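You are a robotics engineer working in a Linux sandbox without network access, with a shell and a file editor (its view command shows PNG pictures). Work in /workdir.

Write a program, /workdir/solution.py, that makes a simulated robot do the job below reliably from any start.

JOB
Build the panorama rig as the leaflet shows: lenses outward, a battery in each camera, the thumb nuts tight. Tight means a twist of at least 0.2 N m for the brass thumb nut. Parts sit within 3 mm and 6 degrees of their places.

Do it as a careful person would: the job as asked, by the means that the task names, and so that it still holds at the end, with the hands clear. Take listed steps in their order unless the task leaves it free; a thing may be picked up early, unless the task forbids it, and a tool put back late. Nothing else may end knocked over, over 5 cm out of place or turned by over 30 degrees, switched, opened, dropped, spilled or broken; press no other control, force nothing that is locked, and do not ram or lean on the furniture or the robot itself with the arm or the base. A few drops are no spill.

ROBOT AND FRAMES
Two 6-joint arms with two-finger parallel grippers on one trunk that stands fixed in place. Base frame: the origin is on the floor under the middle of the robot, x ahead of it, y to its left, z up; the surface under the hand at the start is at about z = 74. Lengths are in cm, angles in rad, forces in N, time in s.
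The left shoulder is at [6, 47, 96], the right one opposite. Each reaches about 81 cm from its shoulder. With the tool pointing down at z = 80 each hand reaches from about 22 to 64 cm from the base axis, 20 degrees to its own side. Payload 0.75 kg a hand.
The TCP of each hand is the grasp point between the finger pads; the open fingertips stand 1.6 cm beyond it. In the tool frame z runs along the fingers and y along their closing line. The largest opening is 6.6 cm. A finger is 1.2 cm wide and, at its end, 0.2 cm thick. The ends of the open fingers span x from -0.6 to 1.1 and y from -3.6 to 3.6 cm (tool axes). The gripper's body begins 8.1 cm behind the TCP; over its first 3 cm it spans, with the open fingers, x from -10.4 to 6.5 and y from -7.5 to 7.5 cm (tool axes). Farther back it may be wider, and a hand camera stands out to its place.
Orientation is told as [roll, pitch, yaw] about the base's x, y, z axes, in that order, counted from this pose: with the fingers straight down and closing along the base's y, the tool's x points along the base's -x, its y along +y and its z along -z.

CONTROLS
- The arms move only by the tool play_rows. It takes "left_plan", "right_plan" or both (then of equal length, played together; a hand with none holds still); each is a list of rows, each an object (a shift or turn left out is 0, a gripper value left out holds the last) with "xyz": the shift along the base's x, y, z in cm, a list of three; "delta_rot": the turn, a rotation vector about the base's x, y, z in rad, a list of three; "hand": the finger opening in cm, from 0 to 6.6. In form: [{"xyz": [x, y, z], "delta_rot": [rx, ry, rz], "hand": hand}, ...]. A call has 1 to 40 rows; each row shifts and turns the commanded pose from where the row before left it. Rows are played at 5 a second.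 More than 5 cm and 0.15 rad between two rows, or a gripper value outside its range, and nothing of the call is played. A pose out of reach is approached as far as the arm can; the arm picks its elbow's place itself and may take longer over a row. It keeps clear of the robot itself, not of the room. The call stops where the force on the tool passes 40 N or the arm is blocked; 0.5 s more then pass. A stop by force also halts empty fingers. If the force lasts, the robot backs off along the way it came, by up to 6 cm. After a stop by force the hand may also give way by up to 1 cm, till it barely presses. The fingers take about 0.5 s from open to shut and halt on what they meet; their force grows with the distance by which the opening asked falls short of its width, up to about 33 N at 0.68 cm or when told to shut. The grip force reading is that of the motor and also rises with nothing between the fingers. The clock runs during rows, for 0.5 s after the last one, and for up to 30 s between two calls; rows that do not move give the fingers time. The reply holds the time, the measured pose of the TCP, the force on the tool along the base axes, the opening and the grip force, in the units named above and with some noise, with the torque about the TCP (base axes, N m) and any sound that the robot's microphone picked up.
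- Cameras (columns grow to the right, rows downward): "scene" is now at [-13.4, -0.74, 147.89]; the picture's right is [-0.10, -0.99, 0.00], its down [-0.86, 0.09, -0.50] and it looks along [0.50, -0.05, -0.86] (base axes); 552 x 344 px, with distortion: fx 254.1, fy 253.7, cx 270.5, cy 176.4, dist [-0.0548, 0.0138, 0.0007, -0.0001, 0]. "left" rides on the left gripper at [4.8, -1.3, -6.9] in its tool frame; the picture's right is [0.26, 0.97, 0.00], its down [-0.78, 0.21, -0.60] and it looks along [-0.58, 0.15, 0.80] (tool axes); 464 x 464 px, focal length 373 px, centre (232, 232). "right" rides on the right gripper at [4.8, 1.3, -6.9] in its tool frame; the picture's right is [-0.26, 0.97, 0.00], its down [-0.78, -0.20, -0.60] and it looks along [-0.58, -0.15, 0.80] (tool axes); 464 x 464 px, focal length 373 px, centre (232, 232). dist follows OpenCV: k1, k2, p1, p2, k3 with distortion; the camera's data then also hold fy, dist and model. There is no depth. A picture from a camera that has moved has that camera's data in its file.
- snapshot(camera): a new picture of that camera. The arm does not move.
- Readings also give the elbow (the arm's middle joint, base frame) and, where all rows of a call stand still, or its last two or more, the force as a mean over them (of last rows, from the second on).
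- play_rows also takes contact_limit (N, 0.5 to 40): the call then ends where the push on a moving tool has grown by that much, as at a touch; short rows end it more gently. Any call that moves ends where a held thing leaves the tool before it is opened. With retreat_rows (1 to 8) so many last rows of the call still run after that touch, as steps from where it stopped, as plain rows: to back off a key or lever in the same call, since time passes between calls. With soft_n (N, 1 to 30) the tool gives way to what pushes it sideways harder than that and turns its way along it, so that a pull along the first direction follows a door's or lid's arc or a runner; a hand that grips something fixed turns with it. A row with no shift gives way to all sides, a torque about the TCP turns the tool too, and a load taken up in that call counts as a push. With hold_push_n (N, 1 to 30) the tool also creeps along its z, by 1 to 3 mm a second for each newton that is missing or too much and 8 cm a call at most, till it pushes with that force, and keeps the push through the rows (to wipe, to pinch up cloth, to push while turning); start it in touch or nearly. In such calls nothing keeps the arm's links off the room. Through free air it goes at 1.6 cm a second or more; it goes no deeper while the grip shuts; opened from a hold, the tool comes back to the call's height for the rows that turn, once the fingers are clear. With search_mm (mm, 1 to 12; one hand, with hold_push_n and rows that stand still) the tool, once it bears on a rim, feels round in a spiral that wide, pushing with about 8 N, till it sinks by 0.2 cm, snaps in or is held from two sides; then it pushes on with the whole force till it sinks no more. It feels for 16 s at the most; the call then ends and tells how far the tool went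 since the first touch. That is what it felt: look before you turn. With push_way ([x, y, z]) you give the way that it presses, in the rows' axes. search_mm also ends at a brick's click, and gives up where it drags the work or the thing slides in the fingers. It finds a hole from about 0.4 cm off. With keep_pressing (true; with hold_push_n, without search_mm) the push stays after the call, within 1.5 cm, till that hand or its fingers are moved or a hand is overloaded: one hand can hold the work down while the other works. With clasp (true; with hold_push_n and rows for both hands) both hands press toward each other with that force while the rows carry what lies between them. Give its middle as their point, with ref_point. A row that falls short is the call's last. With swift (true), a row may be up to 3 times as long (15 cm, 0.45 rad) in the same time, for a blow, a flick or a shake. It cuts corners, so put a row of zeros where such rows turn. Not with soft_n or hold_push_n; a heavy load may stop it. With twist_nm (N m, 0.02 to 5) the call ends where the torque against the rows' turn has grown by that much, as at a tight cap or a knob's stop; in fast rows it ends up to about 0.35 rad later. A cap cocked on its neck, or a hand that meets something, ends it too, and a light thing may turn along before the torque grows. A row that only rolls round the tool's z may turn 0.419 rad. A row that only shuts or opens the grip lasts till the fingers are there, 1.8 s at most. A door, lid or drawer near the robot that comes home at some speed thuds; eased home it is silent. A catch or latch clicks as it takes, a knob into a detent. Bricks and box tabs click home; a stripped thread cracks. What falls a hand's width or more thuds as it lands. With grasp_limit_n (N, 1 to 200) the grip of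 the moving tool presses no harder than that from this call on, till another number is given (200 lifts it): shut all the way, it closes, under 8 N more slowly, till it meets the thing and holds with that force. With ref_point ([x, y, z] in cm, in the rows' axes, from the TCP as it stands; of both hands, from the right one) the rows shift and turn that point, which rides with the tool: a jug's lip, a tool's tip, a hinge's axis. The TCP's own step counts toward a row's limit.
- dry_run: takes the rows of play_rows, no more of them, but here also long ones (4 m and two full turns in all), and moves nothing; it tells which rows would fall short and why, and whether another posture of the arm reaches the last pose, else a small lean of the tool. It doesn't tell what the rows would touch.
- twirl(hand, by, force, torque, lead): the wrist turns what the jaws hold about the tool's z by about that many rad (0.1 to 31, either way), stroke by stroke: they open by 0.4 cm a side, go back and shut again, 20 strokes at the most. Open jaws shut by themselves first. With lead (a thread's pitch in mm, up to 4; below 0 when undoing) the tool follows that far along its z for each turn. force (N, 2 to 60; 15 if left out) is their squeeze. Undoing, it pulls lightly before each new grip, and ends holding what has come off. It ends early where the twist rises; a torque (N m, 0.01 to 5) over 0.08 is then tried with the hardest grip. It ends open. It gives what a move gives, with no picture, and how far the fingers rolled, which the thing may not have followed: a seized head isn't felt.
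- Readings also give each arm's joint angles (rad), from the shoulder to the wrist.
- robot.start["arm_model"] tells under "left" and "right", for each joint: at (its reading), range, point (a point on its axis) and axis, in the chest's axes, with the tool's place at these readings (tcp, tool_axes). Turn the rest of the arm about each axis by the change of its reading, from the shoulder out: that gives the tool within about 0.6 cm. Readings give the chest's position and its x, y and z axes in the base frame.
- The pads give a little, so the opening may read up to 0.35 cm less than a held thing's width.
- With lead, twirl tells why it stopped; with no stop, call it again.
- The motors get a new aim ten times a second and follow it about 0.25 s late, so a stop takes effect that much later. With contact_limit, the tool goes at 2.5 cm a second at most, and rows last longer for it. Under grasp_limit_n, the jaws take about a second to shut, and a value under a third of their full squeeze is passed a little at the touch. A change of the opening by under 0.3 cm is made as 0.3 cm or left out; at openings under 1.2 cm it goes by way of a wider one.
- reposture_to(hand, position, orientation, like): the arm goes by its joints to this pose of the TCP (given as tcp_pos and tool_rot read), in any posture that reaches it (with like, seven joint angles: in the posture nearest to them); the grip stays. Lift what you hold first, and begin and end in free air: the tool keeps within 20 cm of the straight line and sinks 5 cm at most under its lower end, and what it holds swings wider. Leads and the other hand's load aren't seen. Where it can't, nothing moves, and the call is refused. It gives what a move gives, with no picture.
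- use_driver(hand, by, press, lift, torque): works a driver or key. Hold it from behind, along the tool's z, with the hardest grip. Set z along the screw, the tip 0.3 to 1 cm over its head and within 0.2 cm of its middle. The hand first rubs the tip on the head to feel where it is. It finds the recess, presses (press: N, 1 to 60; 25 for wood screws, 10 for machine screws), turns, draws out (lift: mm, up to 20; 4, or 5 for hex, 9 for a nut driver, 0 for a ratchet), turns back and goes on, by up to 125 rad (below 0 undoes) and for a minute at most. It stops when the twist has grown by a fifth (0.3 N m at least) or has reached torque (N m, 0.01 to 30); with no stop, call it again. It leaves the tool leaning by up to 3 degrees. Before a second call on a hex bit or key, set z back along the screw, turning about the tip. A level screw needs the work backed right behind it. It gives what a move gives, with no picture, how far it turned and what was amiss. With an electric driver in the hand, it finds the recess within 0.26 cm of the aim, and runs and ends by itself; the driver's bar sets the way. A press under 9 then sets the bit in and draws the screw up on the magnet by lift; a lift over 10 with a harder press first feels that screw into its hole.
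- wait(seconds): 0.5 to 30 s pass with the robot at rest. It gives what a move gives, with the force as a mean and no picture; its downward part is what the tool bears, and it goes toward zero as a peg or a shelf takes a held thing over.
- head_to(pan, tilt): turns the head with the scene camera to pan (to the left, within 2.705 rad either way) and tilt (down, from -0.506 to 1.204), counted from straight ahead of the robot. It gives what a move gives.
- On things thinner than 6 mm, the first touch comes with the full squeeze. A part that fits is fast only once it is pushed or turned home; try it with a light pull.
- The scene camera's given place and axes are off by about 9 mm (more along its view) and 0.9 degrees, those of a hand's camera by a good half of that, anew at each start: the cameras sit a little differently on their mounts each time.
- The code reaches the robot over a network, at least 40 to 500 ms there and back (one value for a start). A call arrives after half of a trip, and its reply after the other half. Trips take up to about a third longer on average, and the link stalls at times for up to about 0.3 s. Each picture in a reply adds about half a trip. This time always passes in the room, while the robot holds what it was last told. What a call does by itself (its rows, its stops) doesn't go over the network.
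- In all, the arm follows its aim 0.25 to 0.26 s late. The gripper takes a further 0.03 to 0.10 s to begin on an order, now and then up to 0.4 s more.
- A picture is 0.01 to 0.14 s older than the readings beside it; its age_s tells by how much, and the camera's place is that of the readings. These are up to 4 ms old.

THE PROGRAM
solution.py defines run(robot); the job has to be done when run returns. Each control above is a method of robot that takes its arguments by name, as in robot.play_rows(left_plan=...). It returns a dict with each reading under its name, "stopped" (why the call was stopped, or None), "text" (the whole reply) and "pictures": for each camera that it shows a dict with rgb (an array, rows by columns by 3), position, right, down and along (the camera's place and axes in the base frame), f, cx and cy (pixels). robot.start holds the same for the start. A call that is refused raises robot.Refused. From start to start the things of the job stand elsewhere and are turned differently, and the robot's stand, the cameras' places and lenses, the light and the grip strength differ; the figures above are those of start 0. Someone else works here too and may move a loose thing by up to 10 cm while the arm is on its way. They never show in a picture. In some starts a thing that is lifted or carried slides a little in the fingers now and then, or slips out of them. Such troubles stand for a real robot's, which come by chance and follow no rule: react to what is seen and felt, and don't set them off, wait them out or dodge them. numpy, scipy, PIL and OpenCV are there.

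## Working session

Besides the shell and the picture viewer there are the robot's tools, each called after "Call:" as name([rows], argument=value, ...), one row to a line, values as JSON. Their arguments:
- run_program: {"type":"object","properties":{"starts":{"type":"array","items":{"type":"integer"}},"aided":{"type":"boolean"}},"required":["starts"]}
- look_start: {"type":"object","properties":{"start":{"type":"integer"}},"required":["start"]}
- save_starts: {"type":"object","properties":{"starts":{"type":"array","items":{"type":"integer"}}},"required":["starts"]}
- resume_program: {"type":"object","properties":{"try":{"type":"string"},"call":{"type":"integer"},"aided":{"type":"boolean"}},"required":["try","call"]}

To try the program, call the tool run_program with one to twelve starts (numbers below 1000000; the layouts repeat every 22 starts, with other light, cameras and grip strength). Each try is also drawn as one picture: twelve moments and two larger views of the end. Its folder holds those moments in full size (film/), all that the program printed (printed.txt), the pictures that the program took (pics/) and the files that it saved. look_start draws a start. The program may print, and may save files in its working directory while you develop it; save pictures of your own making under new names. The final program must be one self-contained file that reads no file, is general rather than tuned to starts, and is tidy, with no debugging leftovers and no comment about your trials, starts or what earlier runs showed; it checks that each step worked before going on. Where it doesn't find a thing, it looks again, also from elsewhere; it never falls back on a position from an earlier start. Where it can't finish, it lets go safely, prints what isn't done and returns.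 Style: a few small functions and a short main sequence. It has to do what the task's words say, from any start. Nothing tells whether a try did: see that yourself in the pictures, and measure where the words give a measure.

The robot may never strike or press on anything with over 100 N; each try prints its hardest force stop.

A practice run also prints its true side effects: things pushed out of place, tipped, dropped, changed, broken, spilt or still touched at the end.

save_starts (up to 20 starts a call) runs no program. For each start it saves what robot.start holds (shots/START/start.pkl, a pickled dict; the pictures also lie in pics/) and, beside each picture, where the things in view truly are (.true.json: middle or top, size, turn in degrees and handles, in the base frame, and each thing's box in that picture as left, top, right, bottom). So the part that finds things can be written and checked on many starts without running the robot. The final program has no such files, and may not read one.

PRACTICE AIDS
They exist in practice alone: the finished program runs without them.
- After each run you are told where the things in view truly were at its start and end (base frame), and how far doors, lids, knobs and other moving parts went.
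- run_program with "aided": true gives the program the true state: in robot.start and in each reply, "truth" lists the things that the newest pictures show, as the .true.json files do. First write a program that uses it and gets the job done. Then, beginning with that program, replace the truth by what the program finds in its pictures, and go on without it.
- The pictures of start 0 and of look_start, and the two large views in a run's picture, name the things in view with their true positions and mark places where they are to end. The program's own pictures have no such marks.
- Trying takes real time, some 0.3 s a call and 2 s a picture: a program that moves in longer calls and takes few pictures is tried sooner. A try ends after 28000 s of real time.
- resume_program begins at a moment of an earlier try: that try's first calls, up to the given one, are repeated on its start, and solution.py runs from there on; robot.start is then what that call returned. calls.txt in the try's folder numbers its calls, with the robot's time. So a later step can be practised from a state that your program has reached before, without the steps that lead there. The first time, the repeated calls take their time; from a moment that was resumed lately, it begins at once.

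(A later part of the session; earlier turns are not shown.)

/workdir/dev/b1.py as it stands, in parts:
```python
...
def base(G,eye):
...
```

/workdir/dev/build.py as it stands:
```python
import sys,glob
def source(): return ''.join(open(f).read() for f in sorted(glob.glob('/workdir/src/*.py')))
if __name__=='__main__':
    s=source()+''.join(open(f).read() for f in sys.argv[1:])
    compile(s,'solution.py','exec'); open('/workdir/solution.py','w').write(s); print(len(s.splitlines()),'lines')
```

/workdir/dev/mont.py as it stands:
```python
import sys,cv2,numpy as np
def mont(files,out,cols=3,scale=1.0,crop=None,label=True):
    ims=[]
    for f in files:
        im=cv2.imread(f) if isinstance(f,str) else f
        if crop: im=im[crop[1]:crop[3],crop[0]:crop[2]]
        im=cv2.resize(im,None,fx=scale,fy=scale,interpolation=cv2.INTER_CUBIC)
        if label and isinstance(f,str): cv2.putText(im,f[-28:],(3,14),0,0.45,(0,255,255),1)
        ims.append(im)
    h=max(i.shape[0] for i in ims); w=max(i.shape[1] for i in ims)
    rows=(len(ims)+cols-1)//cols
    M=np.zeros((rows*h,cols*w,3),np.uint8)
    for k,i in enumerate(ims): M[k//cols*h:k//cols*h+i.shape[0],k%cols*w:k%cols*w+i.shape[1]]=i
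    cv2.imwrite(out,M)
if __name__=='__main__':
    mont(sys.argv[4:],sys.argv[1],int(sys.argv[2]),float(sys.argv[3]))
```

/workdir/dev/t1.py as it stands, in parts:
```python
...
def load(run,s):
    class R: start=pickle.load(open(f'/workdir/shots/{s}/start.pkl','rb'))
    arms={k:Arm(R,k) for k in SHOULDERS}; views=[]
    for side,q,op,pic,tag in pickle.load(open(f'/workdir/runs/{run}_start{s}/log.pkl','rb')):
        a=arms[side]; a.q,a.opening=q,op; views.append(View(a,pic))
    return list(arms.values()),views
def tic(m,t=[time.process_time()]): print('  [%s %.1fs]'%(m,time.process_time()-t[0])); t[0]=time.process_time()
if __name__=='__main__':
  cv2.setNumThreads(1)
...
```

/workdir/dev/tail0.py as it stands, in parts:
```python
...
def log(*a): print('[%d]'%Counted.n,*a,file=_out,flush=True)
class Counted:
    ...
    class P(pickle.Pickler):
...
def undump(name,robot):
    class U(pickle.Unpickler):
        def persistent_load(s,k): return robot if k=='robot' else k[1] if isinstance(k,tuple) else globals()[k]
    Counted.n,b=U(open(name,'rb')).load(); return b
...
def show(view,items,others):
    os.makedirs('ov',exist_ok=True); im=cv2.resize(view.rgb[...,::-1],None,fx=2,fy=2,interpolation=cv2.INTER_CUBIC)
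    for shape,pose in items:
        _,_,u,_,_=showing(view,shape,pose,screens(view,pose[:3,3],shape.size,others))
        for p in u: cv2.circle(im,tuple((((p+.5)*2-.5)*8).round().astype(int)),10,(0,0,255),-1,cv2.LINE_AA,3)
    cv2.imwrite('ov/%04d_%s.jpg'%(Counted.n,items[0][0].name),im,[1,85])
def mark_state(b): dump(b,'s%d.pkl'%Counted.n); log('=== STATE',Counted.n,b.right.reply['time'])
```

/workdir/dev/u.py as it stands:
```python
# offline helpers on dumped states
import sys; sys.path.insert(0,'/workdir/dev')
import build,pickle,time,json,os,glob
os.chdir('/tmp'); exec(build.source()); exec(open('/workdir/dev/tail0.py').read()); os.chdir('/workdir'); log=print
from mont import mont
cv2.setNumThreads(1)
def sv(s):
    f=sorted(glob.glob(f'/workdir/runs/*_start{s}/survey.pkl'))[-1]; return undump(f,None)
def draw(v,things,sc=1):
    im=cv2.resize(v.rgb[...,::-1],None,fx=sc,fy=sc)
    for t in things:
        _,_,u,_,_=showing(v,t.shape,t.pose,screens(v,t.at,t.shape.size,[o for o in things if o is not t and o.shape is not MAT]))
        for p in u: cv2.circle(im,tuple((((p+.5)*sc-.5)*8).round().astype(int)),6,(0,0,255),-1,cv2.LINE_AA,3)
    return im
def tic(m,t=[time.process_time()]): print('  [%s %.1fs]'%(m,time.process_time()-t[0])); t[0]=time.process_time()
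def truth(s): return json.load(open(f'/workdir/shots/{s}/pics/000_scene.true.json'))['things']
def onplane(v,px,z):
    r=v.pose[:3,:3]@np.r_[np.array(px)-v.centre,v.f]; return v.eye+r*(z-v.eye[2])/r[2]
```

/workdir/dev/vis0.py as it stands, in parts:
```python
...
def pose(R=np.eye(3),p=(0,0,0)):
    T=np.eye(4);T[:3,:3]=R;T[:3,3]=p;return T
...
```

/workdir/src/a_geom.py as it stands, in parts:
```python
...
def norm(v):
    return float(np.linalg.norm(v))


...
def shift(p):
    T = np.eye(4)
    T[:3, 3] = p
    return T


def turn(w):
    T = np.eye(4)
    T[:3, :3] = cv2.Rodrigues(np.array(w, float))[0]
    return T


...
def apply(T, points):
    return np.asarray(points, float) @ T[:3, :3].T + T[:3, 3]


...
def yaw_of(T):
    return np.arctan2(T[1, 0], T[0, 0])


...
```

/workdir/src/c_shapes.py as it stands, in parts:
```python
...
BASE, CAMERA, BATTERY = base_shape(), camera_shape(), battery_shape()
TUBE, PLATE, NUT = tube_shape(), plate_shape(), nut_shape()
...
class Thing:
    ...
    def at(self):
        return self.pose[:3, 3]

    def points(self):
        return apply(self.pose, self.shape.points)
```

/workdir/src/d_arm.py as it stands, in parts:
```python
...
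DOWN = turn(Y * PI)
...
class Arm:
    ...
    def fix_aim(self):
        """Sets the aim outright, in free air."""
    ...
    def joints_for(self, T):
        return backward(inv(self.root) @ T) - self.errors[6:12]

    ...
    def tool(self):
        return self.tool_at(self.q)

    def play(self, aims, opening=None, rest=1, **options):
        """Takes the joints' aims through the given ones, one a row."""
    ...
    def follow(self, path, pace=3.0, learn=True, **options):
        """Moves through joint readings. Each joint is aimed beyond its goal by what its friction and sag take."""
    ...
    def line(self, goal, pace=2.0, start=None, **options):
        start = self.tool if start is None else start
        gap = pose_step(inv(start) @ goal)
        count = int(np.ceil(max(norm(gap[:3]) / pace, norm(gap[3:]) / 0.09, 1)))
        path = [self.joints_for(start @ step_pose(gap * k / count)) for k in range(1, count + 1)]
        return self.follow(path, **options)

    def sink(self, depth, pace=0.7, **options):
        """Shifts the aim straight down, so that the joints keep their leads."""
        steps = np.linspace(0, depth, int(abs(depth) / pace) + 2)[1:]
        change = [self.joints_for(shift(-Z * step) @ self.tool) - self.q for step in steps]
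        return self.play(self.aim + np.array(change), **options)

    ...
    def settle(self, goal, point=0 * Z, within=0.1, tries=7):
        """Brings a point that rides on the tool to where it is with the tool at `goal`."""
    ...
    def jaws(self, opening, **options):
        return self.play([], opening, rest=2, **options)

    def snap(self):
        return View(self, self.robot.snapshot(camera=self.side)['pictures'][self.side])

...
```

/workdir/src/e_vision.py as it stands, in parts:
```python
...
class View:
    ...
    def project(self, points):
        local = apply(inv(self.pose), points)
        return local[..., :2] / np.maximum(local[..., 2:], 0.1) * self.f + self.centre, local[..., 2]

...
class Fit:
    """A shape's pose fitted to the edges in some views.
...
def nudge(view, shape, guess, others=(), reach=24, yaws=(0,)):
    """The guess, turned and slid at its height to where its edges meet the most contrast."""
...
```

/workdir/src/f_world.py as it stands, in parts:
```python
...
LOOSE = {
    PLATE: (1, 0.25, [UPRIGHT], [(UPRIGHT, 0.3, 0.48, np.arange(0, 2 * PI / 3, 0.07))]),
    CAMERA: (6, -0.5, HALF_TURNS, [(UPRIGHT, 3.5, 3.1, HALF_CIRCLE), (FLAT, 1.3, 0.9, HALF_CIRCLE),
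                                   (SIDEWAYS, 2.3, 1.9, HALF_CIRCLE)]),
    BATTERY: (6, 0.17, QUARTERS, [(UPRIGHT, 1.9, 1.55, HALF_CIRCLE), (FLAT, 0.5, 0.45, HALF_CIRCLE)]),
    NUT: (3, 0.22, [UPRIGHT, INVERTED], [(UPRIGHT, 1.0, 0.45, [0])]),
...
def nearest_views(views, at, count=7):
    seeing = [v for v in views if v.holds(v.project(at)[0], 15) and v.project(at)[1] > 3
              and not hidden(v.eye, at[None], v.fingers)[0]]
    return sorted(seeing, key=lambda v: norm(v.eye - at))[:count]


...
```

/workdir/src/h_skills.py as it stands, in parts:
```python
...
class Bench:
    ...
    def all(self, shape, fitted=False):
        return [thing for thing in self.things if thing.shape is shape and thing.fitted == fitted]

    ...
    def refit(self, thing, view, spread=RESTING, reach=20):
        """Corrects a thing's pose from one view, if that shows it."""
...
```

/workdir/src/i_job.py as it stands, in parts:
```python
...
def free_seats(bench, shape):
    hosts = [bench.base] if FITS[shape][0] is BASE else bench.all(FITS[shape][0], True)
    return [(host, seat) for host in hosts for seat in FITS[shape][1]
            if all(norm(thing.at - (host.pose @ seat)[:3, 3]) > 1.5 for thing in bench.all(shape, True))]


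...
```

View /workdir/view/a.png

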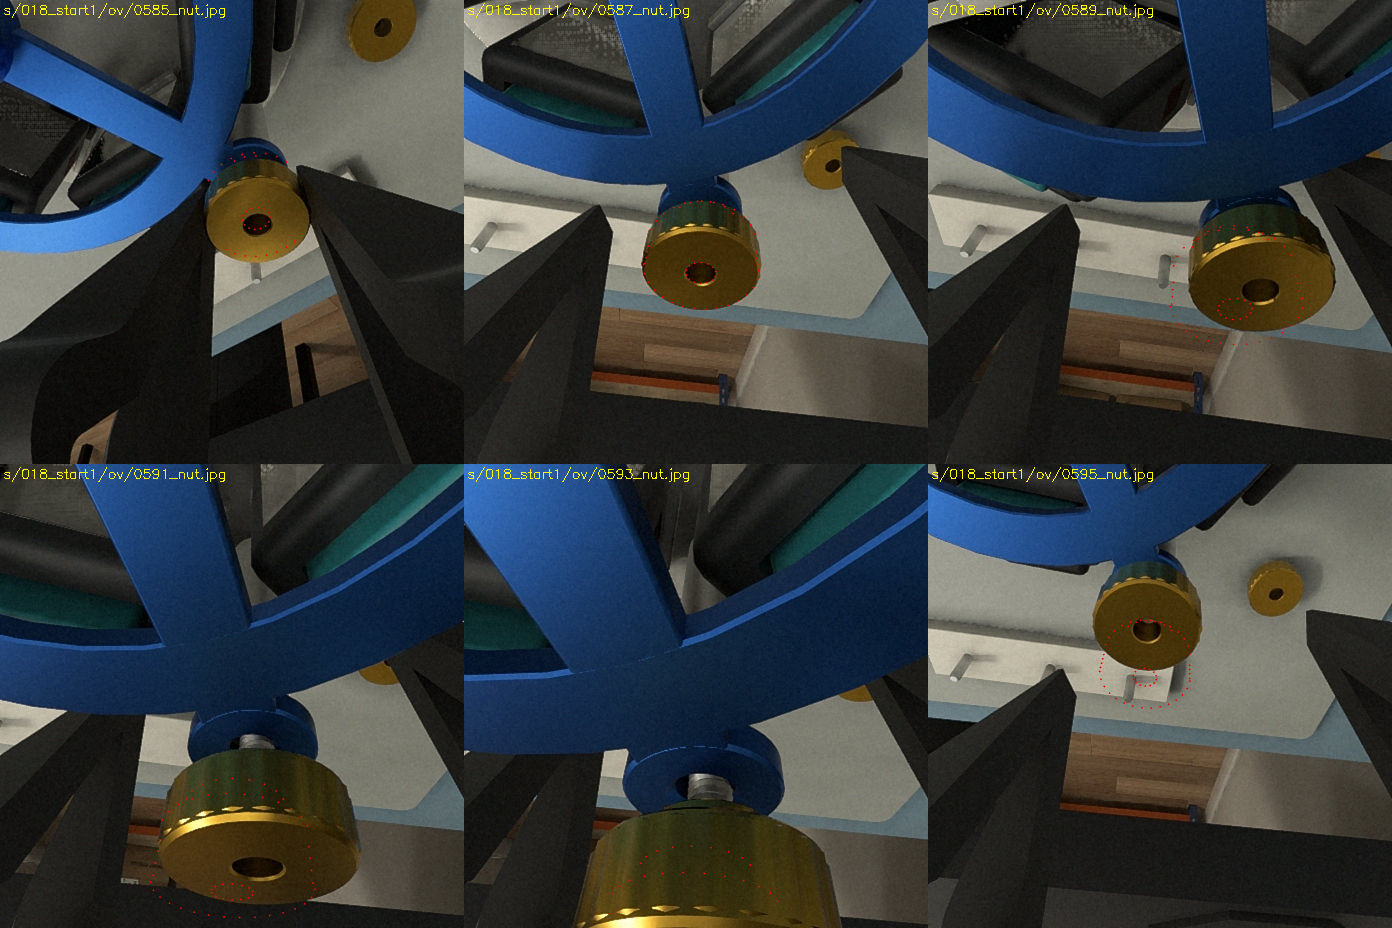

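```bash
cd /workdir && cat > dev/x7.py <<'E'
def run(robot):
    robot=Counted(robot); b=undump('/workdir/runs/017_start1/s581.pkl',robot); a=b.right; nut=a.load
    home=min((h.pose@s for h,s in free_seats(b,NUT)),key=lambda T:norm(T[:3,3]-nut.at))
    def note(t): log(t,'off',(apply(a.tool,Z*.75)-home[:3,3])*10,'q6 %.3f lead %.1f'%(a.q[5],1e3*(a.aim[5]-a.q[5])),'F',a.reply['right_ft_force'],'T',a.reply['right_torque'],a.opening,a.reply['right_grip_force'],a.reply['stopped'],a.reply['text'].split('stops so far')[-1].strip()[28:])
    def look():
        v=a.snap(); f=max((Fit(NUT,shift(Z*z)@home,[v],(),(12,8,5,3,2),(.15,.15,.3,.02,.02,.01)) for z in(0,.4)),key=lambda f:f.merit); log('      fit %.2f'%f.support,(f.pose-home)[:3,3]*10); show(v,[(NUT,f.pose)],[]); return f.pose
    def roll(by,pace=.14,down=0,**o):
        n=int(np.ceil(abs(by)/pace)); ch=a.joints_for(shift(-Z*down)@a.tool)-a.q; ch[5]+=by
        a.play([a.aim+ch*k/n for k in range(1,n+1)],**o)
    a.sink(0.3); a.load=None; a.jaws(3.8); note('open'); P=look()
    for k in range(7):
        roll(-2.8-a.q[5],.4,swift=True); note('back')
        G=shift(P[:3,3])@turn(Z*yaw_of(a.tool@DOWN))@DOWN@shift(-Z*.75)
        a.settle(G,Z,.1,3); note('centred')
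        a.jaws(0,grasp_limit_n=8); note('shut')
        roll(2.8,.4,.05,swift=True); note('half'); roll(2.8,.4,.05,swift=True); note('turned')
        a.jaws(3.8); P=look()
    roll(-1.5-a.q[5],.4,swift=True); roll(.3,.05); note('free')
    G=shift(P[:3,3])@turn(Z*yaw_of(a.tool@DOWN))@DOWN@shift(-Z*.75)
    a.settle(G,Z,.1,3); note('centred'); mark_state(b)
    a.jaws(0,grasp_limit_n=200); note('shut')
    for k in range(16): roll(.03); note('tight')
    a.jaws(3.8); look()
    a.line(a.tool@shift(-Z*7)); v=a.snap(); b.refit(b.all(PLATE,True)[0],v)
E
python3 dev/build.py dev/tail0.py dev/x7.py
```

```text
1312 lines
```

Call:
resume_program(try="017_start1", call=581)

```text
start 1: the program ran to its end; ended at 1400 s after 87 calls; force stops 0; side effects: none; picture: runs/019_start1/film.png
truly, at the start (base frame, cm): rig base middle [49.1, -6.0, 79.9], turned 8.0 degrees; rig camera middle [39.7, 26.3, 78.1], turned -8.0 degrees; teal battery middle [26.4, 20.5, 75.7], turned -100.0 degrees; rig camera middle [48.5, 35.7, 77.7], turned 120.0 degrees; teal battery middle [59.8, 24.1, 76.5], turned -166.0 degrees; rig camera middle [30.5, -8.1, 78.1], turned -40.0 degrees; teal battery middle [41.4, 9.5, 76.5], turned 3.0 degrees; rig camera middle [52.7, 26.0, 78.1], turned -98.0 degrees; teal battery middle [28.3, 25.8, 76.5], turned -26.0 degrees; rig camera middle [43.5, 16.7, 78.1], turned 152.0 degrees; teal battery middle [38.4, 32.9, 76.5], turned 133.0 degrees; rig camera middle [31.2, 2.4, 78.1], turned 144.0 degrees; teal battery middle [58.3, 16.6, 76.5], turned 116.0 degrees; blue top plate middle [56.2, -27.9, 76.2], turned -179.0 degrees; spacer tube middle [33.5, -23.0, 79.5], turned -90.0 degrees; spacer tube middle [33.5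, -28.0, 79.5], turned -90.0 degrees
truly, at the end (base frame, cm): rig base middle [48.1, -32.2, 79.9], turned 169.0 degrees; rig camera middle [50.2, -38.1, 79.1], turned 20.0 degrees; teal battery middle [44.2, -36.8, 81.5], turned -41.0 degrees; rig camera middle [52.2, -27.5, 79.1], turned 139.0 degrees; teal battery middle [42.3, -31.1, 81.5], turned -100.0 degrees; rig camera middle [54.3, -33.4, 79.1], turned 79.0 degrees; teal battery middle [52.1, -27.8, 81.5], turned -41.0 degrees; rig camera middle [42.0, -31.0, 79.1], turned -100.0 degrees; teal battery middle [46.3, -26.6, 81.5], turned 18.0 degrees; rig camera middle [46.1, -26.3, 79.1], turned -161.0 degrees; teal battery middle [54.0, -33.4, 81.5], turned 79.0 degrees; rig camera middle [44.0, -37.0, 79.1], turned -41.0 degrees; teal battery middle [50.1, -37.7, 81.5], turned 19.0 degrees; blue top plate middle [47.1, -32.5, 84.6], turned -71.0 degrees; spacer tube middle [49.7, -24.5, 79.5], turned -13.0 degrees; spacer tube middle [54.0, -37.4, 79.5], turned -133.0 degrees
```

```bash
cd /workdir; cat runs/019_start1/log.txt | cut -c1-200 | head -130; python3 dev/mont.py view/a.png 5 0.3 runs/019_start1/ov/*
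```

```text
[583] open off [-2.5   1.54  6.35] q6 -2.334 lead -1.2 F [1.5, 0.4, 2.8] T [-0.11, 0.09, 0.03] 3.84 0.0 None 
[584]       fit 0.75 [-0.52 -0.14  4.96]
[585] back off [-3.04  1.33  5.34] q6 -2.798 lead -2.8 F [2.2, 1.5, 2.0] T [-0.08, 0.1, -0.06] 3.84 0.1 None 
[587] centred off [-0.72  0.39  5.33] q6 -2.759 lead 4.2 F [8.8, 1.7, -2.8] T [-0.04, 0.1, -0.03] 3.84 0.0 None 
[588] shut off [-0.9  -0.62  5.44] q6 -2.761 lead 5.9 F [7.3, 1.7, -0.3] T [0.07, 0.12, 0.05] 2.49 6.6 None 
[589] half off [ 0.17 -0.39  5.25] q6 0.038 lead 7.1 F [4.8, 0.7, -0.4] T [0.14, -0.13, 0.11] 2.49 6.3 None 
[590] turned off [-0.45 -0.31  4.95] q6 2.834 lead 11.2 F [5.5, -0.2, 0.1] T [-0.08, 0.14, 0.14] 2.49 7.0 None 
[592]       fit 0.75 [-0.23 -0.82  3.84]
[593] back off [-1.47  1.31  4.93] q6 -2.798 lead -1.4 F [3.4, 1.8, -1.1] T [-0.04, -0.08, -0.09] 3.78 0.0 None 
[596] centred off [-1.58 -0.94  1.65] q6 -2.799 lead -0.7 F [0.6, 1.3, 3.8] T [-0.07, 0.13, -0.03] 3.78 0.1 None 
[597] shut off [-1.9  -0.53  1.24] q6 -2.799 lead -0.7 F [0.7, 0.1, 3.5] T [0.01, 0.11, -0.07] 2.52 6.6 None 
[598] half off [-0.87 -0.81  1.15] q6 -0.002 lead 2.2 F [2.8, 0.4, 1.6] T [0.06, -0.05, 0.12] 2.49 6.3 None 
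[599] turned off [-0.98 -0.62  0.95] q6 2.798 lead 2.5 F [0.8, 0.2, 0.2] T [0.09, -0.06, 0.12] 2.49 6.9 None 
[601]       fit 0.73 [-1.24 -1.26  2.98]
[602] back off [-2.52 -3.77 -0.04] q6 -2.791 lead -8.6 F [3.4, 1.6, 1.7] T [0.04, 0.09, -0.15] 3.78 0.0 None 
[605] centred off [-1.03 -0.95  2.62] q6 -2.793 lead 9.5 F [-7.3, -2.3, 0.2] T [0.06, -0.09, 0.1] 3.78 0.1 None 
[606] shut off [-0.94 -0.74  2.72] q6 -2.788 lead 4.7 F [-6.0, -0.7, 0.4] T [-0.03, -0.12, -0.11] 2.55 6.4 None 
[607] half off [-0.83 -0.86  2.53] q6 0.011 lead 5.2 F [-7.5, -1.2, 1.1] T [0.1, -0.12, 0.09] 2.55 6.0 None 
[608] turned off [-0.85 -0.77  2.22] q6 2.805 lead 11.2 F [-2.4, -1.0, 1.0] T [-0.04, 0.17, 0.1] 2.55 6.6 None 
[610]       fit 0.74 [-1.06 -0.91  2.36]
[611] back off [ 0.88 -0.24  1.92] q6 -2.782 lead -5.9 F [-3.2, -0.4, -0.9] T [-0.07, -0.13, -0.11] 3.75 0.0 None 
[612] centred off [-0.62 -1.05  3.32] q6 -2.784 lead -3.2 F [7.6, 4.0, -2.7] T [-0.01, 0.01, -0.01] 3.75 0.2 None 
[613] shut off [-1.72 -0.84  3.52] q6 -2.782 lead -5.5 F [6.5, 3.6, -0.4] T [-0.11, 0.09, -0.04] 2.52 7.0 None 
[614] half off [-0.35 -1.21  3.73] q6 0.006 lead 6.5 F [2.1, 0.9, 0.2] T [0.03, -0.2, 0.16] 2.49 6.6 None 
[615] turned off [-2.53 -2.47  3.33] q6 2.808 lead 4.5 F [2.6, 0.8, 1.9] T [0.01, 0.09, 0.13] 2.49 6.2 None 
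[617]       fit 0.74 [-2.   -1.91  1.31]
[618] back off [-0.46 -2.11  3.73] q6 -2.790 lead -5.2 F [4.8, 1.1, -2.1] T [0.02, 0.07, -0.11] 3.78 0.0 None 
[620] centred off [-2.21 -1.27  1.75] q6 -2.765 lead -5.8 F [0.0, 0.3, -5.3] T [0.11, -0.09, 0.06] 3.78 0.1 None 
[621] shut off [-0.62 -1.7   2.74] q6 -2.776 lead 4.8 F [2.0, 2.6, 0.3] T [-0.13, 0.06, -0.01] 2.55 6.9 None 
[622] half off [-2.34 -1.87  2.65] q6 0.028 lead 1.3 F [3.1, 0.5, 0.0] T [-0.02, 0.22, 0.18] 2.55 6.6 None 
[623] turned off [-0.79 -0.91  2.54] q6 2.818 lead 11.3 F [2.0, 0.7, 0.2] T [-0.14, 0.07, 0.17] 2.55 6.4 None 
[625]       fit 0.76 [-1.62 -1.91  0.69]
[626] back off [1.26 0.06 2.94] q6 -2.791 lead -8.4 F [4.0, 2.5, -3.8] T [-0.01, -0.14, -0.04] 3.84 0.1 None 
[629] centred off [-0.86 -1.68  2.05] q6 -2.796 lead -3.0 F [0.3, -0.4, -5.3] T [-0.02, -0.14, -0.02] 3.84 0.0 None 
[630] shut off [-1.69 -1.52  3.25] q6 -2.794 lead -5.2 F [-2.7, -2.3, -0.8] T [-0.06, -0.14, -0.01] 2.55 6.4 None 
[631] half off [-1.15 -1.4   3.45] q6 -0.005 lead 5.7 F [-0.6, -1.2, -0.5] T [-0.06, 0.1, 0.18] 2.52 6.3 None 
[632] turned off [-2.09 -2.04  3.35] q6 2.801 lead -0.6 F [-3.9, -2.2, 0.8] T [0.01, -0.08, 0.16] 2.49 6.6 None 
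[634]       fit 0.72 [-1.74 -1.59 -0.21]
[635] back off [ 1.09 -0.66  4.85] q6 -2.787 lead -12.7 F [-1.7, -0.4, -2.5] T [0.01, -0.06, -0.1] 3.78 0.0 None 
[637] centred off [-1.43 -1.82  0.05] q6 -2.794 lead 0.7 F [5.7, 0.8, -3.3] T [0.04, -0.14, 0.11] 3.78 0.0 None 
[638] shut off [-1.73 -1.33  0.24] q6 -2.794 lead 1.2 F [5.8, 1.8, 0.8] T [-0.01, 0.08, 0.03] 2.55 6.2 None 
[639] half off [-1.18 -1.3  -0.05] q6 0.004 lead 2.7 F [10.9, 3.1, 0.9] T [-0.08, 0.13, 0.11] 2.55 6.9 None 
[640] turned off [-0.22  2.87  0.43] q6 2.800 lead 7.3 F [8.8, 2.6, 0.2] T [-0.11, 0.0, 0.27] 2.19 6.0 None 
[642]       fit 0.25 [-1.7  -0.97  5.67]
[644] free off [-3.42  0.79  0.03] q6 -1.211 lead 6.5 F [2.9, 0.7, -1.2] T [-0.03, -0.08, 0.16] 3.78 0.2 None 
[647] centred off [-2.59 -0.91  5.73] q6 -1.213 lead -7.1 F [8.6, 2.6, -2.7] T [0.02, 0.0, 0.0] 3.78 0.1 None 
[647] === STATE 647 1378.3
[648] shut off [-5.53 -1.05  5.43] q6 -1.214 lead -6.5 F [6.3, 1.7, -0.2] T [0.0, 0.23, -0.09] 2.46 22.8 None 
[649] tight off [-5.63 -1.05  5.53] q6 -1.196 lead 5.5 F [1.3, -0.8, 0.3] T [0.14, 0.03, 0.23] 2.46 23.6 None 
[650] tight off [-5.52 -0.96  5.53] q6 -1.162 lead 2.1 F [3.0, -0.7, 0.6] T [0.08, 0.12, 0.21] 2.46 23.4 None 
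[651] tight off [-5.52 -0.96  5.53] q6 -1.135 lead 5.2 F [2.8, -0.3, 0.7] T [0.11, 0.14, 0.3] 2.46 23.5 None 
[652] tight off [-5.51 -0.96  5.53] q6 -1.108 lead 7.7 F [1.6, -0.7, 0.3] T [0.11, 0.12, 0.29] 2.46 22.7 None 
[653] tight off [-5.4  -0.96  5.54] q6 -1.081 lead 11.1 F [3.3, -0.3, 0.1] T [-0.14, 0.1, 0.32] 2.46 23.1 None 
[654] tight off [-5.4  -0.96  5.54] q6 -1.048 lead 8.1 F [2.3, -0.5, 0.1] T [0.14, -0.11, 0.32] 2.46 23.0 None 
[655] tight off [-5.3  -0.86  5.54] q6 -1.026 lead 15.9 F [3.5, 0.4, -0.1] T [-0.16, 0.08, 0.47] 2.46 22.4 None 
[656] tight off [-5.29 -0.66  5.54] q6 -1.000 lead 19.4 F [3.7, 0.7, 0.9] T [-0.12, 0.07, 0.43] 2.46 22.7 None 
[657] tight off [-5.19 -0.66  5.54] q6 -0.965 lead 14.5 F [3.6, 0.0, 0.2] T [-0.14, 0.06, 0.44] 2.46 23.2 None 
[658] tight off [-4.89 -0.44  5.43] q6 -0.936 lead 15.3 F [3.2, -0.1, 0.1] T [-0.12, 0.09, 0.42] 2.46 23.1 None 
[659] tight off [-4.77 -0.55  5.44] q6 -0.898 lead 8.0 F [2.8, -2.3, -0.2] T [0.1, -0.09, 0.33] 2.49 23.1 None 
[660] tight off [-4.69 -0.33  5.43] q6 -0.875 lead 15.1 F [4.7, 0.8, -1.2] T [-0.1, 0.09, 0.44] 2.49 22.9 None 
[661] tight off [-4.68 -0.43  5.53] q6 -0.842 lead 12.3 F [2.7, 0.7, 0.3] T [-0.16, 0.02, 0.26] 2.49 23.2 None 
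[662] tight off [-4.56 -0.65  5.54] q6 -0.802 lead 2.1 F [4.6, 0.8, -2.0] T [0.08, -0.16, 0.28] 2.49 22.9 None 
[663] tight off [-4.46 -0.43  5.54] q6 -0.786 lead 15.4 F [6.5, 1.6, 0.3] T [-0.13, 0.1, 0.33] 2.49 22.9 None 
[664] tight off [-4.67 -0.54  5.74] q6 -0.745 lead 5.2 F [6.1, 1.9, -2.8] T [0.01, 0.1, 0.23] 2.49 22.8 None 
[666]       fit 0.22 [-1.82  1.1  -5.03]
[668]   refit plate 0.85 138 [-0.63 -0.32  0.01] [ 0.24  0.06 -0.64]
```

View /workdir/view/a.png

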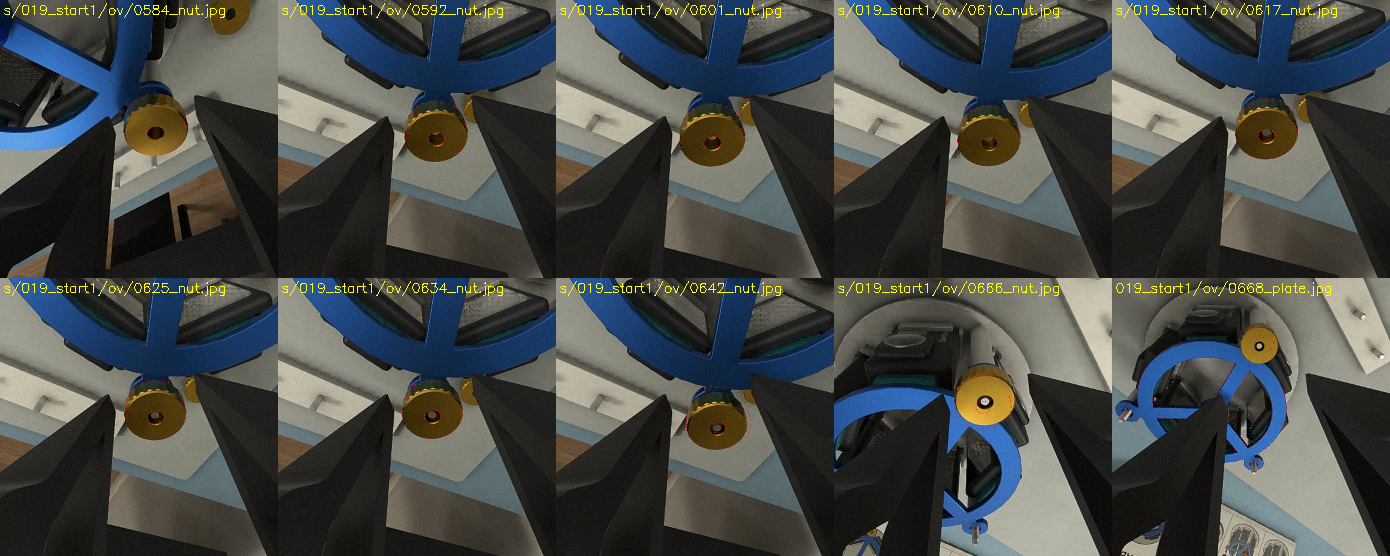

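```bash
cd /workdir && cat > dev/x7.py <<'E'
def run(robot):
    robot=Counted(robot); b=undump('/workdir/runs/017_start1/s581.pkl',robot); a=b.right; nut=a.load
    home=min((h.pose@s for h,s in free_seats(b,NUT)),key=lambda T:norm(T[:3,3]-nut.at))
    def note(t): log(t,'off',(apply(a.tool,Z*.75)-home[:3,3])*10,'q6 %.3f'%a.q[5],'F',a.reply['right_ft_force'],'T',a.reply['right_torque'][2],a.opening,a.reply['right_grip_force'],a.reply['stopped'] or '',a.reply['text'].split('stops so far')[-1].strip()[28:])
    def look():
        v=a.snap(); f=max((Fit(NUT,g,[v],(),(12,8,5,3,2),(.15,.15,.15,.02,.02,.01)) for g in(nut.pose,nudge(v,NUT,nut.pose,(),40))),key=lambda f:f.merit); log('      fit %.2f'%f.support,(f.pose-home)[:3,3]*10); show(v,[(NUT,f.pose)],[]); nut.pose=f.pose
    def roll(by,pace=.14,down=0,**o):
        n=int(np.ceil(abs(by)/pace)); ch=a.joints_for(shift(-Z*down)@a.tool)-a.q; ch[5]+=by
        return a.play([a.aim+ch*k/n for k in range(1,n+1)],**o)
    a.sink(0.3); a.load=None; a.jaws(3.8); note('open'); nut.pose=shift(Z*.5)@home
    for k in range(9):
        roll(-2.75-a.q[5],.4); look()
        G=shift(nut.at)@turn(Z*yaw_of(a.tool@DOWN))@DOWN@shift([-.15,0,-.75])
        a.settle(G,Z,.12,3); note('centred')
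        a.jaws(0); note('shut')
        ok=roll(5.45,.14,.09,twist_nm=.15); note('turned')
        if not ok: break
        a.jaws(3.8)
    a.play([],rest=5); note('rest')
    for k in range(10): roll(.03); note('tight')
    a.jaws(3.8); note('open'); a.play([],rest=5); note('rest'); look()
    a.line(a.tool@shift(-Z*2)); a.fix_aim()
    a.follow([np.r_[a.q[:5],0]]); look(); G=shift(nut.at)@turn(Z*yaw_of(a.tool@DOWN))@DOWN@shift([-.3,0,-.75]); a.line(G); a.settle(G,Z,.12,3)
    for k in range(4): roll(-.03); note('free')
    a.jaws(0)
    for k in range(18): roll(-.03); note('undo')
    a.jaws(3.8); a.line(a.tool@shift(-Z*7)); v=a.snap(); b.refit(b.all(PLATE,True)[0],v)
E
python3 dev/build.py dev/tail0.py dev/x7.py
```

```text
1315 lines
```

Call:
resume_program(try="017_start1", call=581)

```text
start 1: the program ran to its end; ended at 1523 s after 111 calls; force stops 0; side effects: ring peg holder tipped; ring peg holder on the floor; picture: runs/020_start1/film.png
truly, at the start (base frame, cm): rig base middle [49.1, -6.0, 79.9], turned 8.0 degrees; rig camera middle [39.7, 26.3, 78.1], turned -8.0 degrees; teal battery middle [26.4, 20.5, 75.7], turned -100.0 degrees; rig camera middle [48.5, 35.7, 77.7], turned 120.0 degrees; teal battery middle [59.8, 24.1, 76.5], turned -166.0 degrees; rig camera middle [30.5, -8.1, 78.1], turned -40.0 degrees; teal battery middle [41.4, 9.5, 76.5], turned 3.0 degrees; rig camera middle [52.7, 26.0, 78.1], turned -98.0 degrees; teal battery middle [28.3, 25.8, 76.5], turned -26.0 degrees; rig camera middle [43.5, 16.7, 78.1], turned 152.0 degrees; teal battery middle [38.4, 32.9, 76.5], turned 133.0 degrees; rig camera middle [31.2, 2.4, 78.1], turned 144.0 degrees; teal battery middle [58.3, 16.6, 76.5], turned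 116.0 degrees; blue top plate middle [56.2, -27.9, 76.2], turned -179.0 degrees; spacer tube middle [33.5, -23.0, 79.5], turned -90.0 degrees; spacer tube middle [33.5, -28.0, 79.5], turned -90.0 degrees
truly, at the end (base frame, cm): rig base middle [39.0, -42.6, 79.9], turned 32.0 degrees; rig camera middle [33.5, -39.8, 79.1], turned -117.0 degrees; teal battery middle [38.7, -36.6, 81.5], turned -178.0 degrees; rig camera middle [39.3, -48.9, 79.1], turned 2.0 degrees; teal battery middle [44.0, -39.4, 81.5], turned 124.0 degrees; rig camera middle [33.7, -46.0, 79.1], turned -58.0 degrees; rig camera middle [44.3, -39.2, 79.1], turned 123.0 degrees; rig camera middle [44.5, -45.5, 79.1], turned 63.0 degrees; rig camera middle [38.7, -36.3, 79.1], turned -178.0 degrees; blue top plate middle [39.4, -41.7, 84.6], turned 152.0 degrees; spacer tube middle [31.2, -42.9, 79.5], turned 91.0 degrees; spacer tube middle [42.6, -35.7, 79.5], turned -28.0 degrees; brass thumb nut middle [42.6, -35.7, 84.5], turned -45.0 degrees; brass thumb nut middle [48.5, -38.9, 75.5], turned -77.0 degrees; brass thumb nut middle [39.7, -54.1, 74.7], turned -52.0 degrees; battery holder middle [33.5, 17.0, 75.6], turned -90.0 degrees
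```

```bash
cd /workdir; cat runs/020_start1/log.txt | cut -c1-260 | head -130
```

```text
[583] open off [-2.5   1.54  6.35] q6 -2.334 F [1.5, 0.4, 2.8] T 0.03 3.84 0.0  
[585]       fit 0.72 [-0.76 -0.42  4.79]
[588] centred off [-1.23 -0.49  6.84] q6 -2.706 F [2.7, 1.0, -2.9] T -0.04 3.84 0.0  
[589] shut off [-1.02 -0.68  6.94] q6 -2.704 F [1.6, 0.9, -0.4] T 0.09 2.46 23.1  
[590] turned off [-1.55 -1.91  6.95] q6 2.745 F [1.5, 0.7, -0.4] T 0.12 2.46 22.7  
[593]       fit 0.69 [-1.31 -1.01  3.78]
[595] centred off [-3.65 -0.9   3.62] q6 -2.747 F [7.8, 2.3, -1.7] T -0.09 3.84 0.1  
[596] shut off [-3.66 -1.12  3.62] q6 -2.745 F [7.9, 2.0, 0.0] T -0.08 2.49 22.8  
[597] turned off [-8.86 -2.72  2.72] q6 2.680 F [0.8, -1.6, 0.5] T 0.19 2.49 23.2  
[600]       fit 0.72 [-7.83 -0.22  3.05]
[601] centred off [-8.37 -0.73  3.51] q6 -2.738 F [8.0, 1.1, -2.9] T -0.08 3.78 0.1  
[602] shut off [-8.76 -0.45  3.71] q6 -2.736 F [1.5, -0.3, 0.1] T -0.11 2.49 23.0  
[603] turned off [-12.85   0.36   3.  ] q6 2.700 F [2.3, 1.3, 0.4] T 0.15 2.49 23.5  
[606]       fit 0.73 [-12.55   1.56   2.41]
[609] centred off [-13.82   1.33   3.01] q6 -2.734 F [-6.6, -1.6, 0.5] T 0.1 3.78 0.1  
[610] shut off [-13.52   1.33   3.31] q6 -2.734 F [-6.5, -0.8, 0.9] T 0.04 2.46 23.0  
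[611] turned off [-13.17  -0.32   2.72] q6 2.709 F [-0.8, 0.0, 0.9] T 0.14 2.46 22.6  
[614]       fit 0.71 [-12.6    1.21   1.4 ]
[615] centred off [-13.84   0.63   2.71] q6 -2.746 F [8.0, 3.0, -2.7] T -0.04 3.84 0.1  
[616] shut off [-14.34   1.02   2.7 ] q6 -2.745 F [8.6, 1.4, 0.6] T -0.02 2.49 22.9  
[617] turned off [-18.82  -0.29   2.01] q6 2.691 F [0.5, 0.1, -0.1] T 0.1 2.49 22.6  
[620]       fit 0.71 [-18.07   1.37   0.52]
[621] centred off [-18.67   2.08   1.19] q6 -2.742 F [3.7, 0.8, 0.8] T -0.06 3.81 0.0  
[622] shut off [-18.76   1.76   1.1 ] q6 -2.744 F [-0.3, -1.8, 1.2] T 0.02 2.46 23.1  
[623] turned off [-19.69   1.51   0.4 ] q6 2.694 F [2.2, -1.4, 1.0] T 0.17 2.46 23.0  
[626]       fit 0.74 [-19.4    2.06  -0.35]
[629] centred off [-21.22   3.5   -0.21] q6 -2.742 F [1.2, 0.6, 3.2] T 0.05 3.75 0.0  
[630] shut off [-21.1    2.49  -0.5 ] q6 -2.740 F [0.2, 0.1, 6.4] T 0.09 2.46 22.7  
[631] turned off [-21.2    0.05  -0.39] q6 2.717 F [-0.5, -1.7, 9.8] T 0.17 2.46 23.5  
[634]       fit 0.04 [-24.09  -7.29  -0.72]
[636] centred off [-24.96  -7.82  -0.36] q6 -2.731 F [5.5, 1.7, -2.4] T -0.04 3.84 0.0  
[637] shut off [-27.31  -7.36  -0.97] q6 -2.729 F [4.8, 2.3, -1.0] T -0.09 0.0 15.9  
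[638] turned off [-27.96  -7.68  -0.36] q6 2.725 F [2.2, -0.2, -0.7] T 0.05 0.0 15.7  
[641]       fit 0.08 [-33.03  -3.76  -1.13]
[643] centred off [-34.79  -4.02  -0.39] q6 -2.740 F [7.1, 3.5, -2.0] T 0.15 3.78 0.0  
[644] shut off [-34.38  -5.43  -0.38] q6 -2.734 F [5.3, 1.9, -1.9] T 0.18 0.0 18.4  
[645] turned off [-36.91  -6.26  -1.18] q6 2.714 F [5.0, 1.7, -2.8] T 0.07 0.0 17.9  
[647] rest off [-38.12  -0.61  -0.92] q6 2.716 F [2.3, 3.9, -3.3] T 0.07 3.78 0.0  
[648] tight off [-38.14  -0.28  -0.83] q6 2.735 F [3.6, 5.4, -1.9] T 0.23 3.78 0.0  
[649] tight off [-37.74  -0.29  -0.73] q6 2.766 F [-0.8, 1.7, -1.3] T 0.09 3.78 0.1  
[650] tight off [-37.02  -3.62  -0.3 ] q6 2.796 F [0.6, 0.7, -2.2] T 0.08 3.81 0.1  
[651] tight off [-36.71  -4.41  -0.2 ] q6 2.831 F [2.3, 0.5, -2.4] T 0.16 3.81 0.0  
[652] tight off [-36.83  -4.32  -0.2 ] q6 2.852 F [2.9, 1.0, -1.5] T 0.15 3.81 0.1  
[653] tight off [-36.93  -4.31  -0.2 ] q6 2.885 F [3.0, 1.0, -2.2] T 0.17 3.81 0.1  
[654] tight off [-37.04  -4.2   -0.21] q6 2.908 F [2.3, 1.9, 0.0] T 0.16 3.81 0.0  
[655] tight off [-36.2   -4.82  -0.2 ] q6 2.952 F [4.2, 2.0, -1.0] T 0.09 3.81 0.0  
[656] tight off [-36.3   -4.82  -0.2 ] q6 2.974 F [2.4, 0.8, 0.5] T 0.19 3.81 0.2  
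[657] tight off [-36.31  -4.71  -0.2 ] q6 3.006 F [3.6, 2.2, 0.0] T 0.18 3.81 0.0  
[658] open off [-36.31  -4.81  -0.2 ] q6 3.006 F [2.7, 1.0, -0.1] T 0.17 3.81 0.2  
[659] rest off [-36.41  -4.91  -0.2 ] q6 3.006 F [1.9, 1.3, 0.1] T 0.17 3.81 0.0  
[660]       fit 0.14 [-37.78  -1.43  -1.41]
[664]       fit 0.11 [-36.79  -4.36  -1.37]
[667] free off [-31.88  -2.46  -0.4 ] q6 -0.009 F [-3.2, -1.9, 3.8] T -0.2 3.81 0.3  
[668] free off [-31.78  -2.26  -0.4 ] q6 -0.048 F [-6.2, -2.1, 3.0] T -0.14 3.81 0.0  
[669] free off [-31.77  -2.06  -0.3 ] q6 -0.070 F [-6.0, -2.4, 3.6] T -0.11 3.81 0.0  
[670] free off [-31.86  -1.99  -0.49] q6 -0.098 F [-5.9, -1.9, 4.5] T -0.14 3.78 0.0  
[672] undo off [-31.4   -2.05  -1.8 ] q6 -0.141 F [-6.4, -2.7, 0.7] T -0.06 0.0 17.8  
[673] undo off [-31.7   -2.19  -2.99] q6 -0.159 F [-6.9, -3.7, 0.4] T -0.16 0.0 18.1  
[674] undo off [-31.69  -1.98  -2.99] q6 -0.195 F [-4.4, -1.2, 0.4] T -0.03 0.0 18.6  
[675] undo off [-31.61  -1.78  -2.9 ] q6 -0.230 F [-4.4, -1.8, 1.1] T -0.07 0.0 18.0  
[676] undo off [-31.61  -1.68  -2.7 ] q6 -0.257 F [-5.5, -1.5, -0.2] T -0.11 0.0 18.0  
[677] undo off [-31.73  -1.58  -2.6 ] q6 -0.290 F [-4.1, -1.2, -0.4] T -0.09 0.0 18.9  
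[678] undo off [-29.77  -0.82  -2.7 ] q6 -0.315 F [1.1, 0.1, 1.0] T -0.12 0.0 18.2  
[679] undo off [-30.9   -1.16  -2.9 ] q6 -0.349 F [-6.4, -2.2, 0.0] T -0.06 0.0 18.3  
[680] undo off [-30.82  -0.85  -2.91] q6 -0.388 F [-4.4, -0.3, 1.4] T -0.06 0.0 18.0  
[681] undo off [-30.6   -1.26  -2.9 ] q6 -0.410 F [-1.3, -0.2, 0.9] T -0.07 0.0 18.6  
[682] undo off [-30.51  -1.04  -2.91] q6 -0.442 F [-1.8, -0.1, 1.6] T -0.11 0.0 18.3  
[683] undo off [-30.61  -0.85  -2.81] q6 -0.472 F [-0.7, 1.0, -0.8] T -0.06 0.0 18.1  
[684] undo off [-30.99  -1.19  -2.79] q6 -0.493 F [-1.9, -1.1, 0.2] T -0.15 0.0 18.3  
[685] undo off [-31.01  -0.87  -2.8 ] q6 -0.526 F [-2.2, -1.4, 1.7] T -0.05 0.0 17.7  
[686] undo off [-30.91  -0.77  -2.8 ] q6 -0.555 F [-1.5, -0.6, 1.4] T -0.04 0.0 17.9  
[687] undo off [-30.91  -0.36  -2.61] q6 -0.586 F [-1.0, -0.7, 1.5] T -0.1 0.0 17.9  
[688] undo off [-30.91  -0.16  -2.61] q6 -0.619 F [-0.9, -0.2, -1.3] T -0.09 0.0 18.2  
[689] undo off [-30.91  -0.05  -2.61] q6 -0.647 F [-0.8, 0.1, 0.5] T -0.07 0.0 17.7  
[692]   refit plate 0.07 68 [ 1.7  -0.33 -0.  ] [ 0.26  0.01 -1.88]
```

```bash
cd /workdir && cat > dev/f1.py <<'E'
from u import *
import u
def mid(t): return apply(t.pose,(t.shape.points.min(0)+t.shape.points.max(0))/2)
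def alltruth(s):
    out=[]
    for c in('scene','left','right'):
        for t in json.load(open(f'/workdir/shots/{s}/pics/000_{c}.true.json'))['things']:
            if not any(o['name']==t['name'] and norm(np.subtract(o['centre'],t['centre']))<.3 for o in out): out.append(t)
    return out
NAMES={'rig camera':CAMERA,'teal battery':BATTERY,'blue top plate':PLATE,'brass thumb nut':NUT}
def report(b,s):
    print('== start',s,'mat',b.mat.at[:2],'base',b.base.at[:2],{sh.name:len(b.all(sh)) for sh in LOOSE})
    for t in alltruth(s):
        sh=NAMES.get(t['name'])
        if not sh: continue
        m=min(b.all(sh),key=lambda x:norm(mid(x)-t['centre']),default=None)
        if m is None or norm(mid(m)-t['centre'])>1.5+(sh is PLATE): print('   MISS',sh.name,t['centre'],'tilt',t['tilt'],'yaw',t['yaw']); continue
        tilt=np.degrees(np.arccos(m.pose[2,2])); dy=(np.degrees(yaw_of(m.pose))+90-t['yaw']+180)%360-180
        if abs(tilt-t['tilt'])>6 or (sh is CAMERA and tilt<30 and abs(dy)>6): print('   WRONG',sh.name,t['centre'],'tilt',t['tilt'],round(tilt),'dyaw',round(dy))
    print('   odd:',[(t.shape.name[:3],*t.at[:2].round().astype(int).tolist(),round(np.degrees(np.arccos(t.pose[2,2])))) for t in b.things if t.shape in LOOSE and (t.pose[2,2]<.99 or t.at[0]>62 or t.shape is NUT)])
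if __name__=='__main__':
  for s in sys.argv[1:]:
    b=sv(s); report(b,s)
E
python3 dev/f1.py 0 1 2 3 4 5 6 7 8 9 13; for s in 5 7 8 9; do grep -v STATE runs/015_start$s/log.txt | awk '{ if ($(NF-2)<0.62) print }' | cut -c1-80; echo; done
```

```text
== start 0 mat [44.67 -7.19] base [48.66 -7.22] {'plate': 1, 'camera': 6, 'battery': 6, 'nut': 3}
   odd: [('cam', 65, 13, 80), ('nut', 29, -23, 2), ('nut', 60, -43, 4), ('nut', 43, -41, 4)]
== start 1 mat [43.83 -6.92] base [48.92 -5.87] {'plate': 1, 'camera': 6, 'battery': 6, 'nut': 3}
   odd: [('cam', 48, 36, 10), ('nut', 40, -54, 6), ('nut', 28, -24, 6), ('nut', 40, -40, 4)]
== start 2 mat [49.1  -7.06] base [53.12 -7.07] {'plate': 1, 'camera': 6, 'battery': 6, 'nut': 3}
   odd: [('pla', 64, -47, 0), ('cam', 66, 8, 0), ('bat', 69, 18, 91), ('nut', 34, -46, 2), ('nut', 49, -42, 3), ('nut', 44, -54, 4)]
== start 3 mat [50.2  -0.93] base [54.25 -0.7 ] {'plate': 1, 'camera': 6, 'battery': 6, 'nut': 3}
   odd: [('cam', 65, 17, 0), ('bat', 68, 31, 92), ('bat', 64, 25, 1), ('nut', 52, -36, 5), ('nut', 40, -39, 6), ('nut', 34, -14, 46)]
== start 4 mat [48.3  -9.06] base [52.35 -9.12] {'plate': 1, 'camera': 6, 'battery': 6, 'nut': 3}
   WRONG camera [38.4, -6.4, 78.1] tilt 0 179 dyaw 0
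   odd: [('cam', 65, 24, 0), ('cam', 62, 36, 90), ('cam', 38, -6, 179), ('bat', 30, -16, 18), ('bat', 41, 33, 91), ('bat', 63, 15, 2), ('nut', 42, -46, 6), ('nut', 47, -44, 6), ('nut', 30, -23, 40)]
== start 5 mat [47.79 -7.29] base [51.8  -7.32] {'plate': 1, 'camera': 5, 'battery': 6, 'nut': 3}
   MISS camera [55.8, 10.5, 78.1] tilt 0 yaw 175.0
   odd: [('cam', 34, 34, 18), ('cam', 64, 29, 0), ('cam', 57, 35, 12), ('nut', 32, -46, 5), ('nut', 47, -42, 4), ('nut', 41, -53, 8)]
== start 6 mat [48.58 -1.52] base [55.48 -0.69] {'plate': 1, 'camera': 6, 'battery': 6, 'nut': 3}
   odd: [('cam', 64, 21, 1), ('nut', 54, -38, 6), ('nut', 47, -44, 3), ('nut', 62, -39, 6)]
== start 7 mat [ 49.22 -11.97] base [ 53.22 -12.05] {'plate': 1, 'camera': 5, 'battery': 6, 'nut': 3}
   MISS camera [54.2, 8.9, 78.1] tilt 0 yaw 171.0
   odd: [('cam', 68, 24, 13), ('nut', 50, -49, 4), ('nut', 41, -57, 5), ('nut', 57, -51, 5)]
== start 8 mat [49.88 -2.05] base [53.9  -2.05] {'plate': 1, 'camera': 6, 'battery': 5, 'nut': 3}
   MISS battery [66.2, 32.6, 75.7] tilt 0 yaw -95.0
   MISS plate [53.5, -24.9, 76.2] tilt 0 yaw -70.0
   odd: [('cam', 64, 22, 0), ('bat', 66, 14, 1), ('nut', 49, -37, 6), ('nut', 56, -41, 6), ('nut', 39, -46, 8)]
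== start 9 mat [ 49.33 -12.35] base [ 53.33 -12.21] {'plate': 1, 'camera': 6, 'battery': 6, 'nut': 2}
   WRONG battery [49.3, 7.3, 76.5] tilt 0 7 dyaw -2
   odd: [('cam', 54, 30, 16), ('cam', 69, 12, 90), ('cam', 63, 28, 0), ('bat', 69, 19, 91), ('bat', 31, 19, 19), ('nut', 49, -47, 4), ('nut', 32, -30, 53)]
== start 13 mat [49.2   0.27] base [53.23  0.21] {'plate': 1, 'camera': 6, 'battery': 6, 'nut': 3}
   odd: [('cam', 56, 42, 13), ('cam', 63, 24, 0), ('cam', 65, 34, 0), ('bat', 30, 1, 90), ('bat', 31, 10, 91), ('bat', 64, 42, 19), ('nut', 38, -9, 4), ('nut', 49, -37, 5), ('nut', 32, -21, 4)]
[85]     battery [55.23  4.13 76.49] 0.55 491 0.23
[85]     battery [39.15 29.71 76.45] 0.53 459 0.32

[87]     battery [44.26  1.82 76.48] 0.57 441 0.29
[87]     battery [32.87 11.71 76.43] 0.56 546 0.27
[87]     battery [51.24 29.54 75.73] 0.53 498 0.23
[87]     battery [59.45 29.94 75.74] 0.5 349 0.18

[82]     battery [66.26 13.53 76.47] 0.6 478 0.2
[82]     battery [31.56 28.79 75.72] 0.59 371 0.29
[82]     battery [67.32 32.55 75.68] 0.49 546 0.23

[88]     battery [43.79 26.01 76.57] 0.6 463 0.13
[88]     battery [42.8  10.36 76.48] 0.6 433 0.19
[88]     battery [49.26  6.61 76.5 ] 0.58 433 0.23
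[88]     nut [ 32.23 -29.9   75.25] 0.61 331 0.19
[88]     nut [ 43.24 -53.37  75.51] 0.5 353 0.25
```

```bash
cd /workdir && cat > dev/q.py <<'E'
from u import *
def crops(b,at,n=6,half=5.5):
    out=[]
    for v in nearest_views(b.views,np.array(at),n):
        im=draw(v,[t for t in b.things if norm(t.at-at)<3.5],2); p,d=v.project(np.array(at)); r=half*v.f/d*2
        M=np.array([[115/r,0,115-p[0]*2*115/r],[0,115/r,115-p[1]*2*115/r]]); out.append(cv2.warpAffine(im,M,(230,230)))
    return out+[np.zeros((230,230,3),np.uint8)]*(n-len(out))
if __name__=='__main__':
  ims=[]
  for s,at,h in((5,(55.8,10.5,78.1),6),(7,(54.2,8.9,78.1),6),(4,(38.4,-6.4,78.1),6),(3,(34,-14,75.5),3.5),(4,(30,-23,75.5),3.5),(9,(32.2,-29.9,75.2),3.5)):
    ims+=crops(sv(s),at,6,h)
  mont(ims,'view/a.png',6,1)
E
python3 dev/q.py
```

```text
(no output)
```

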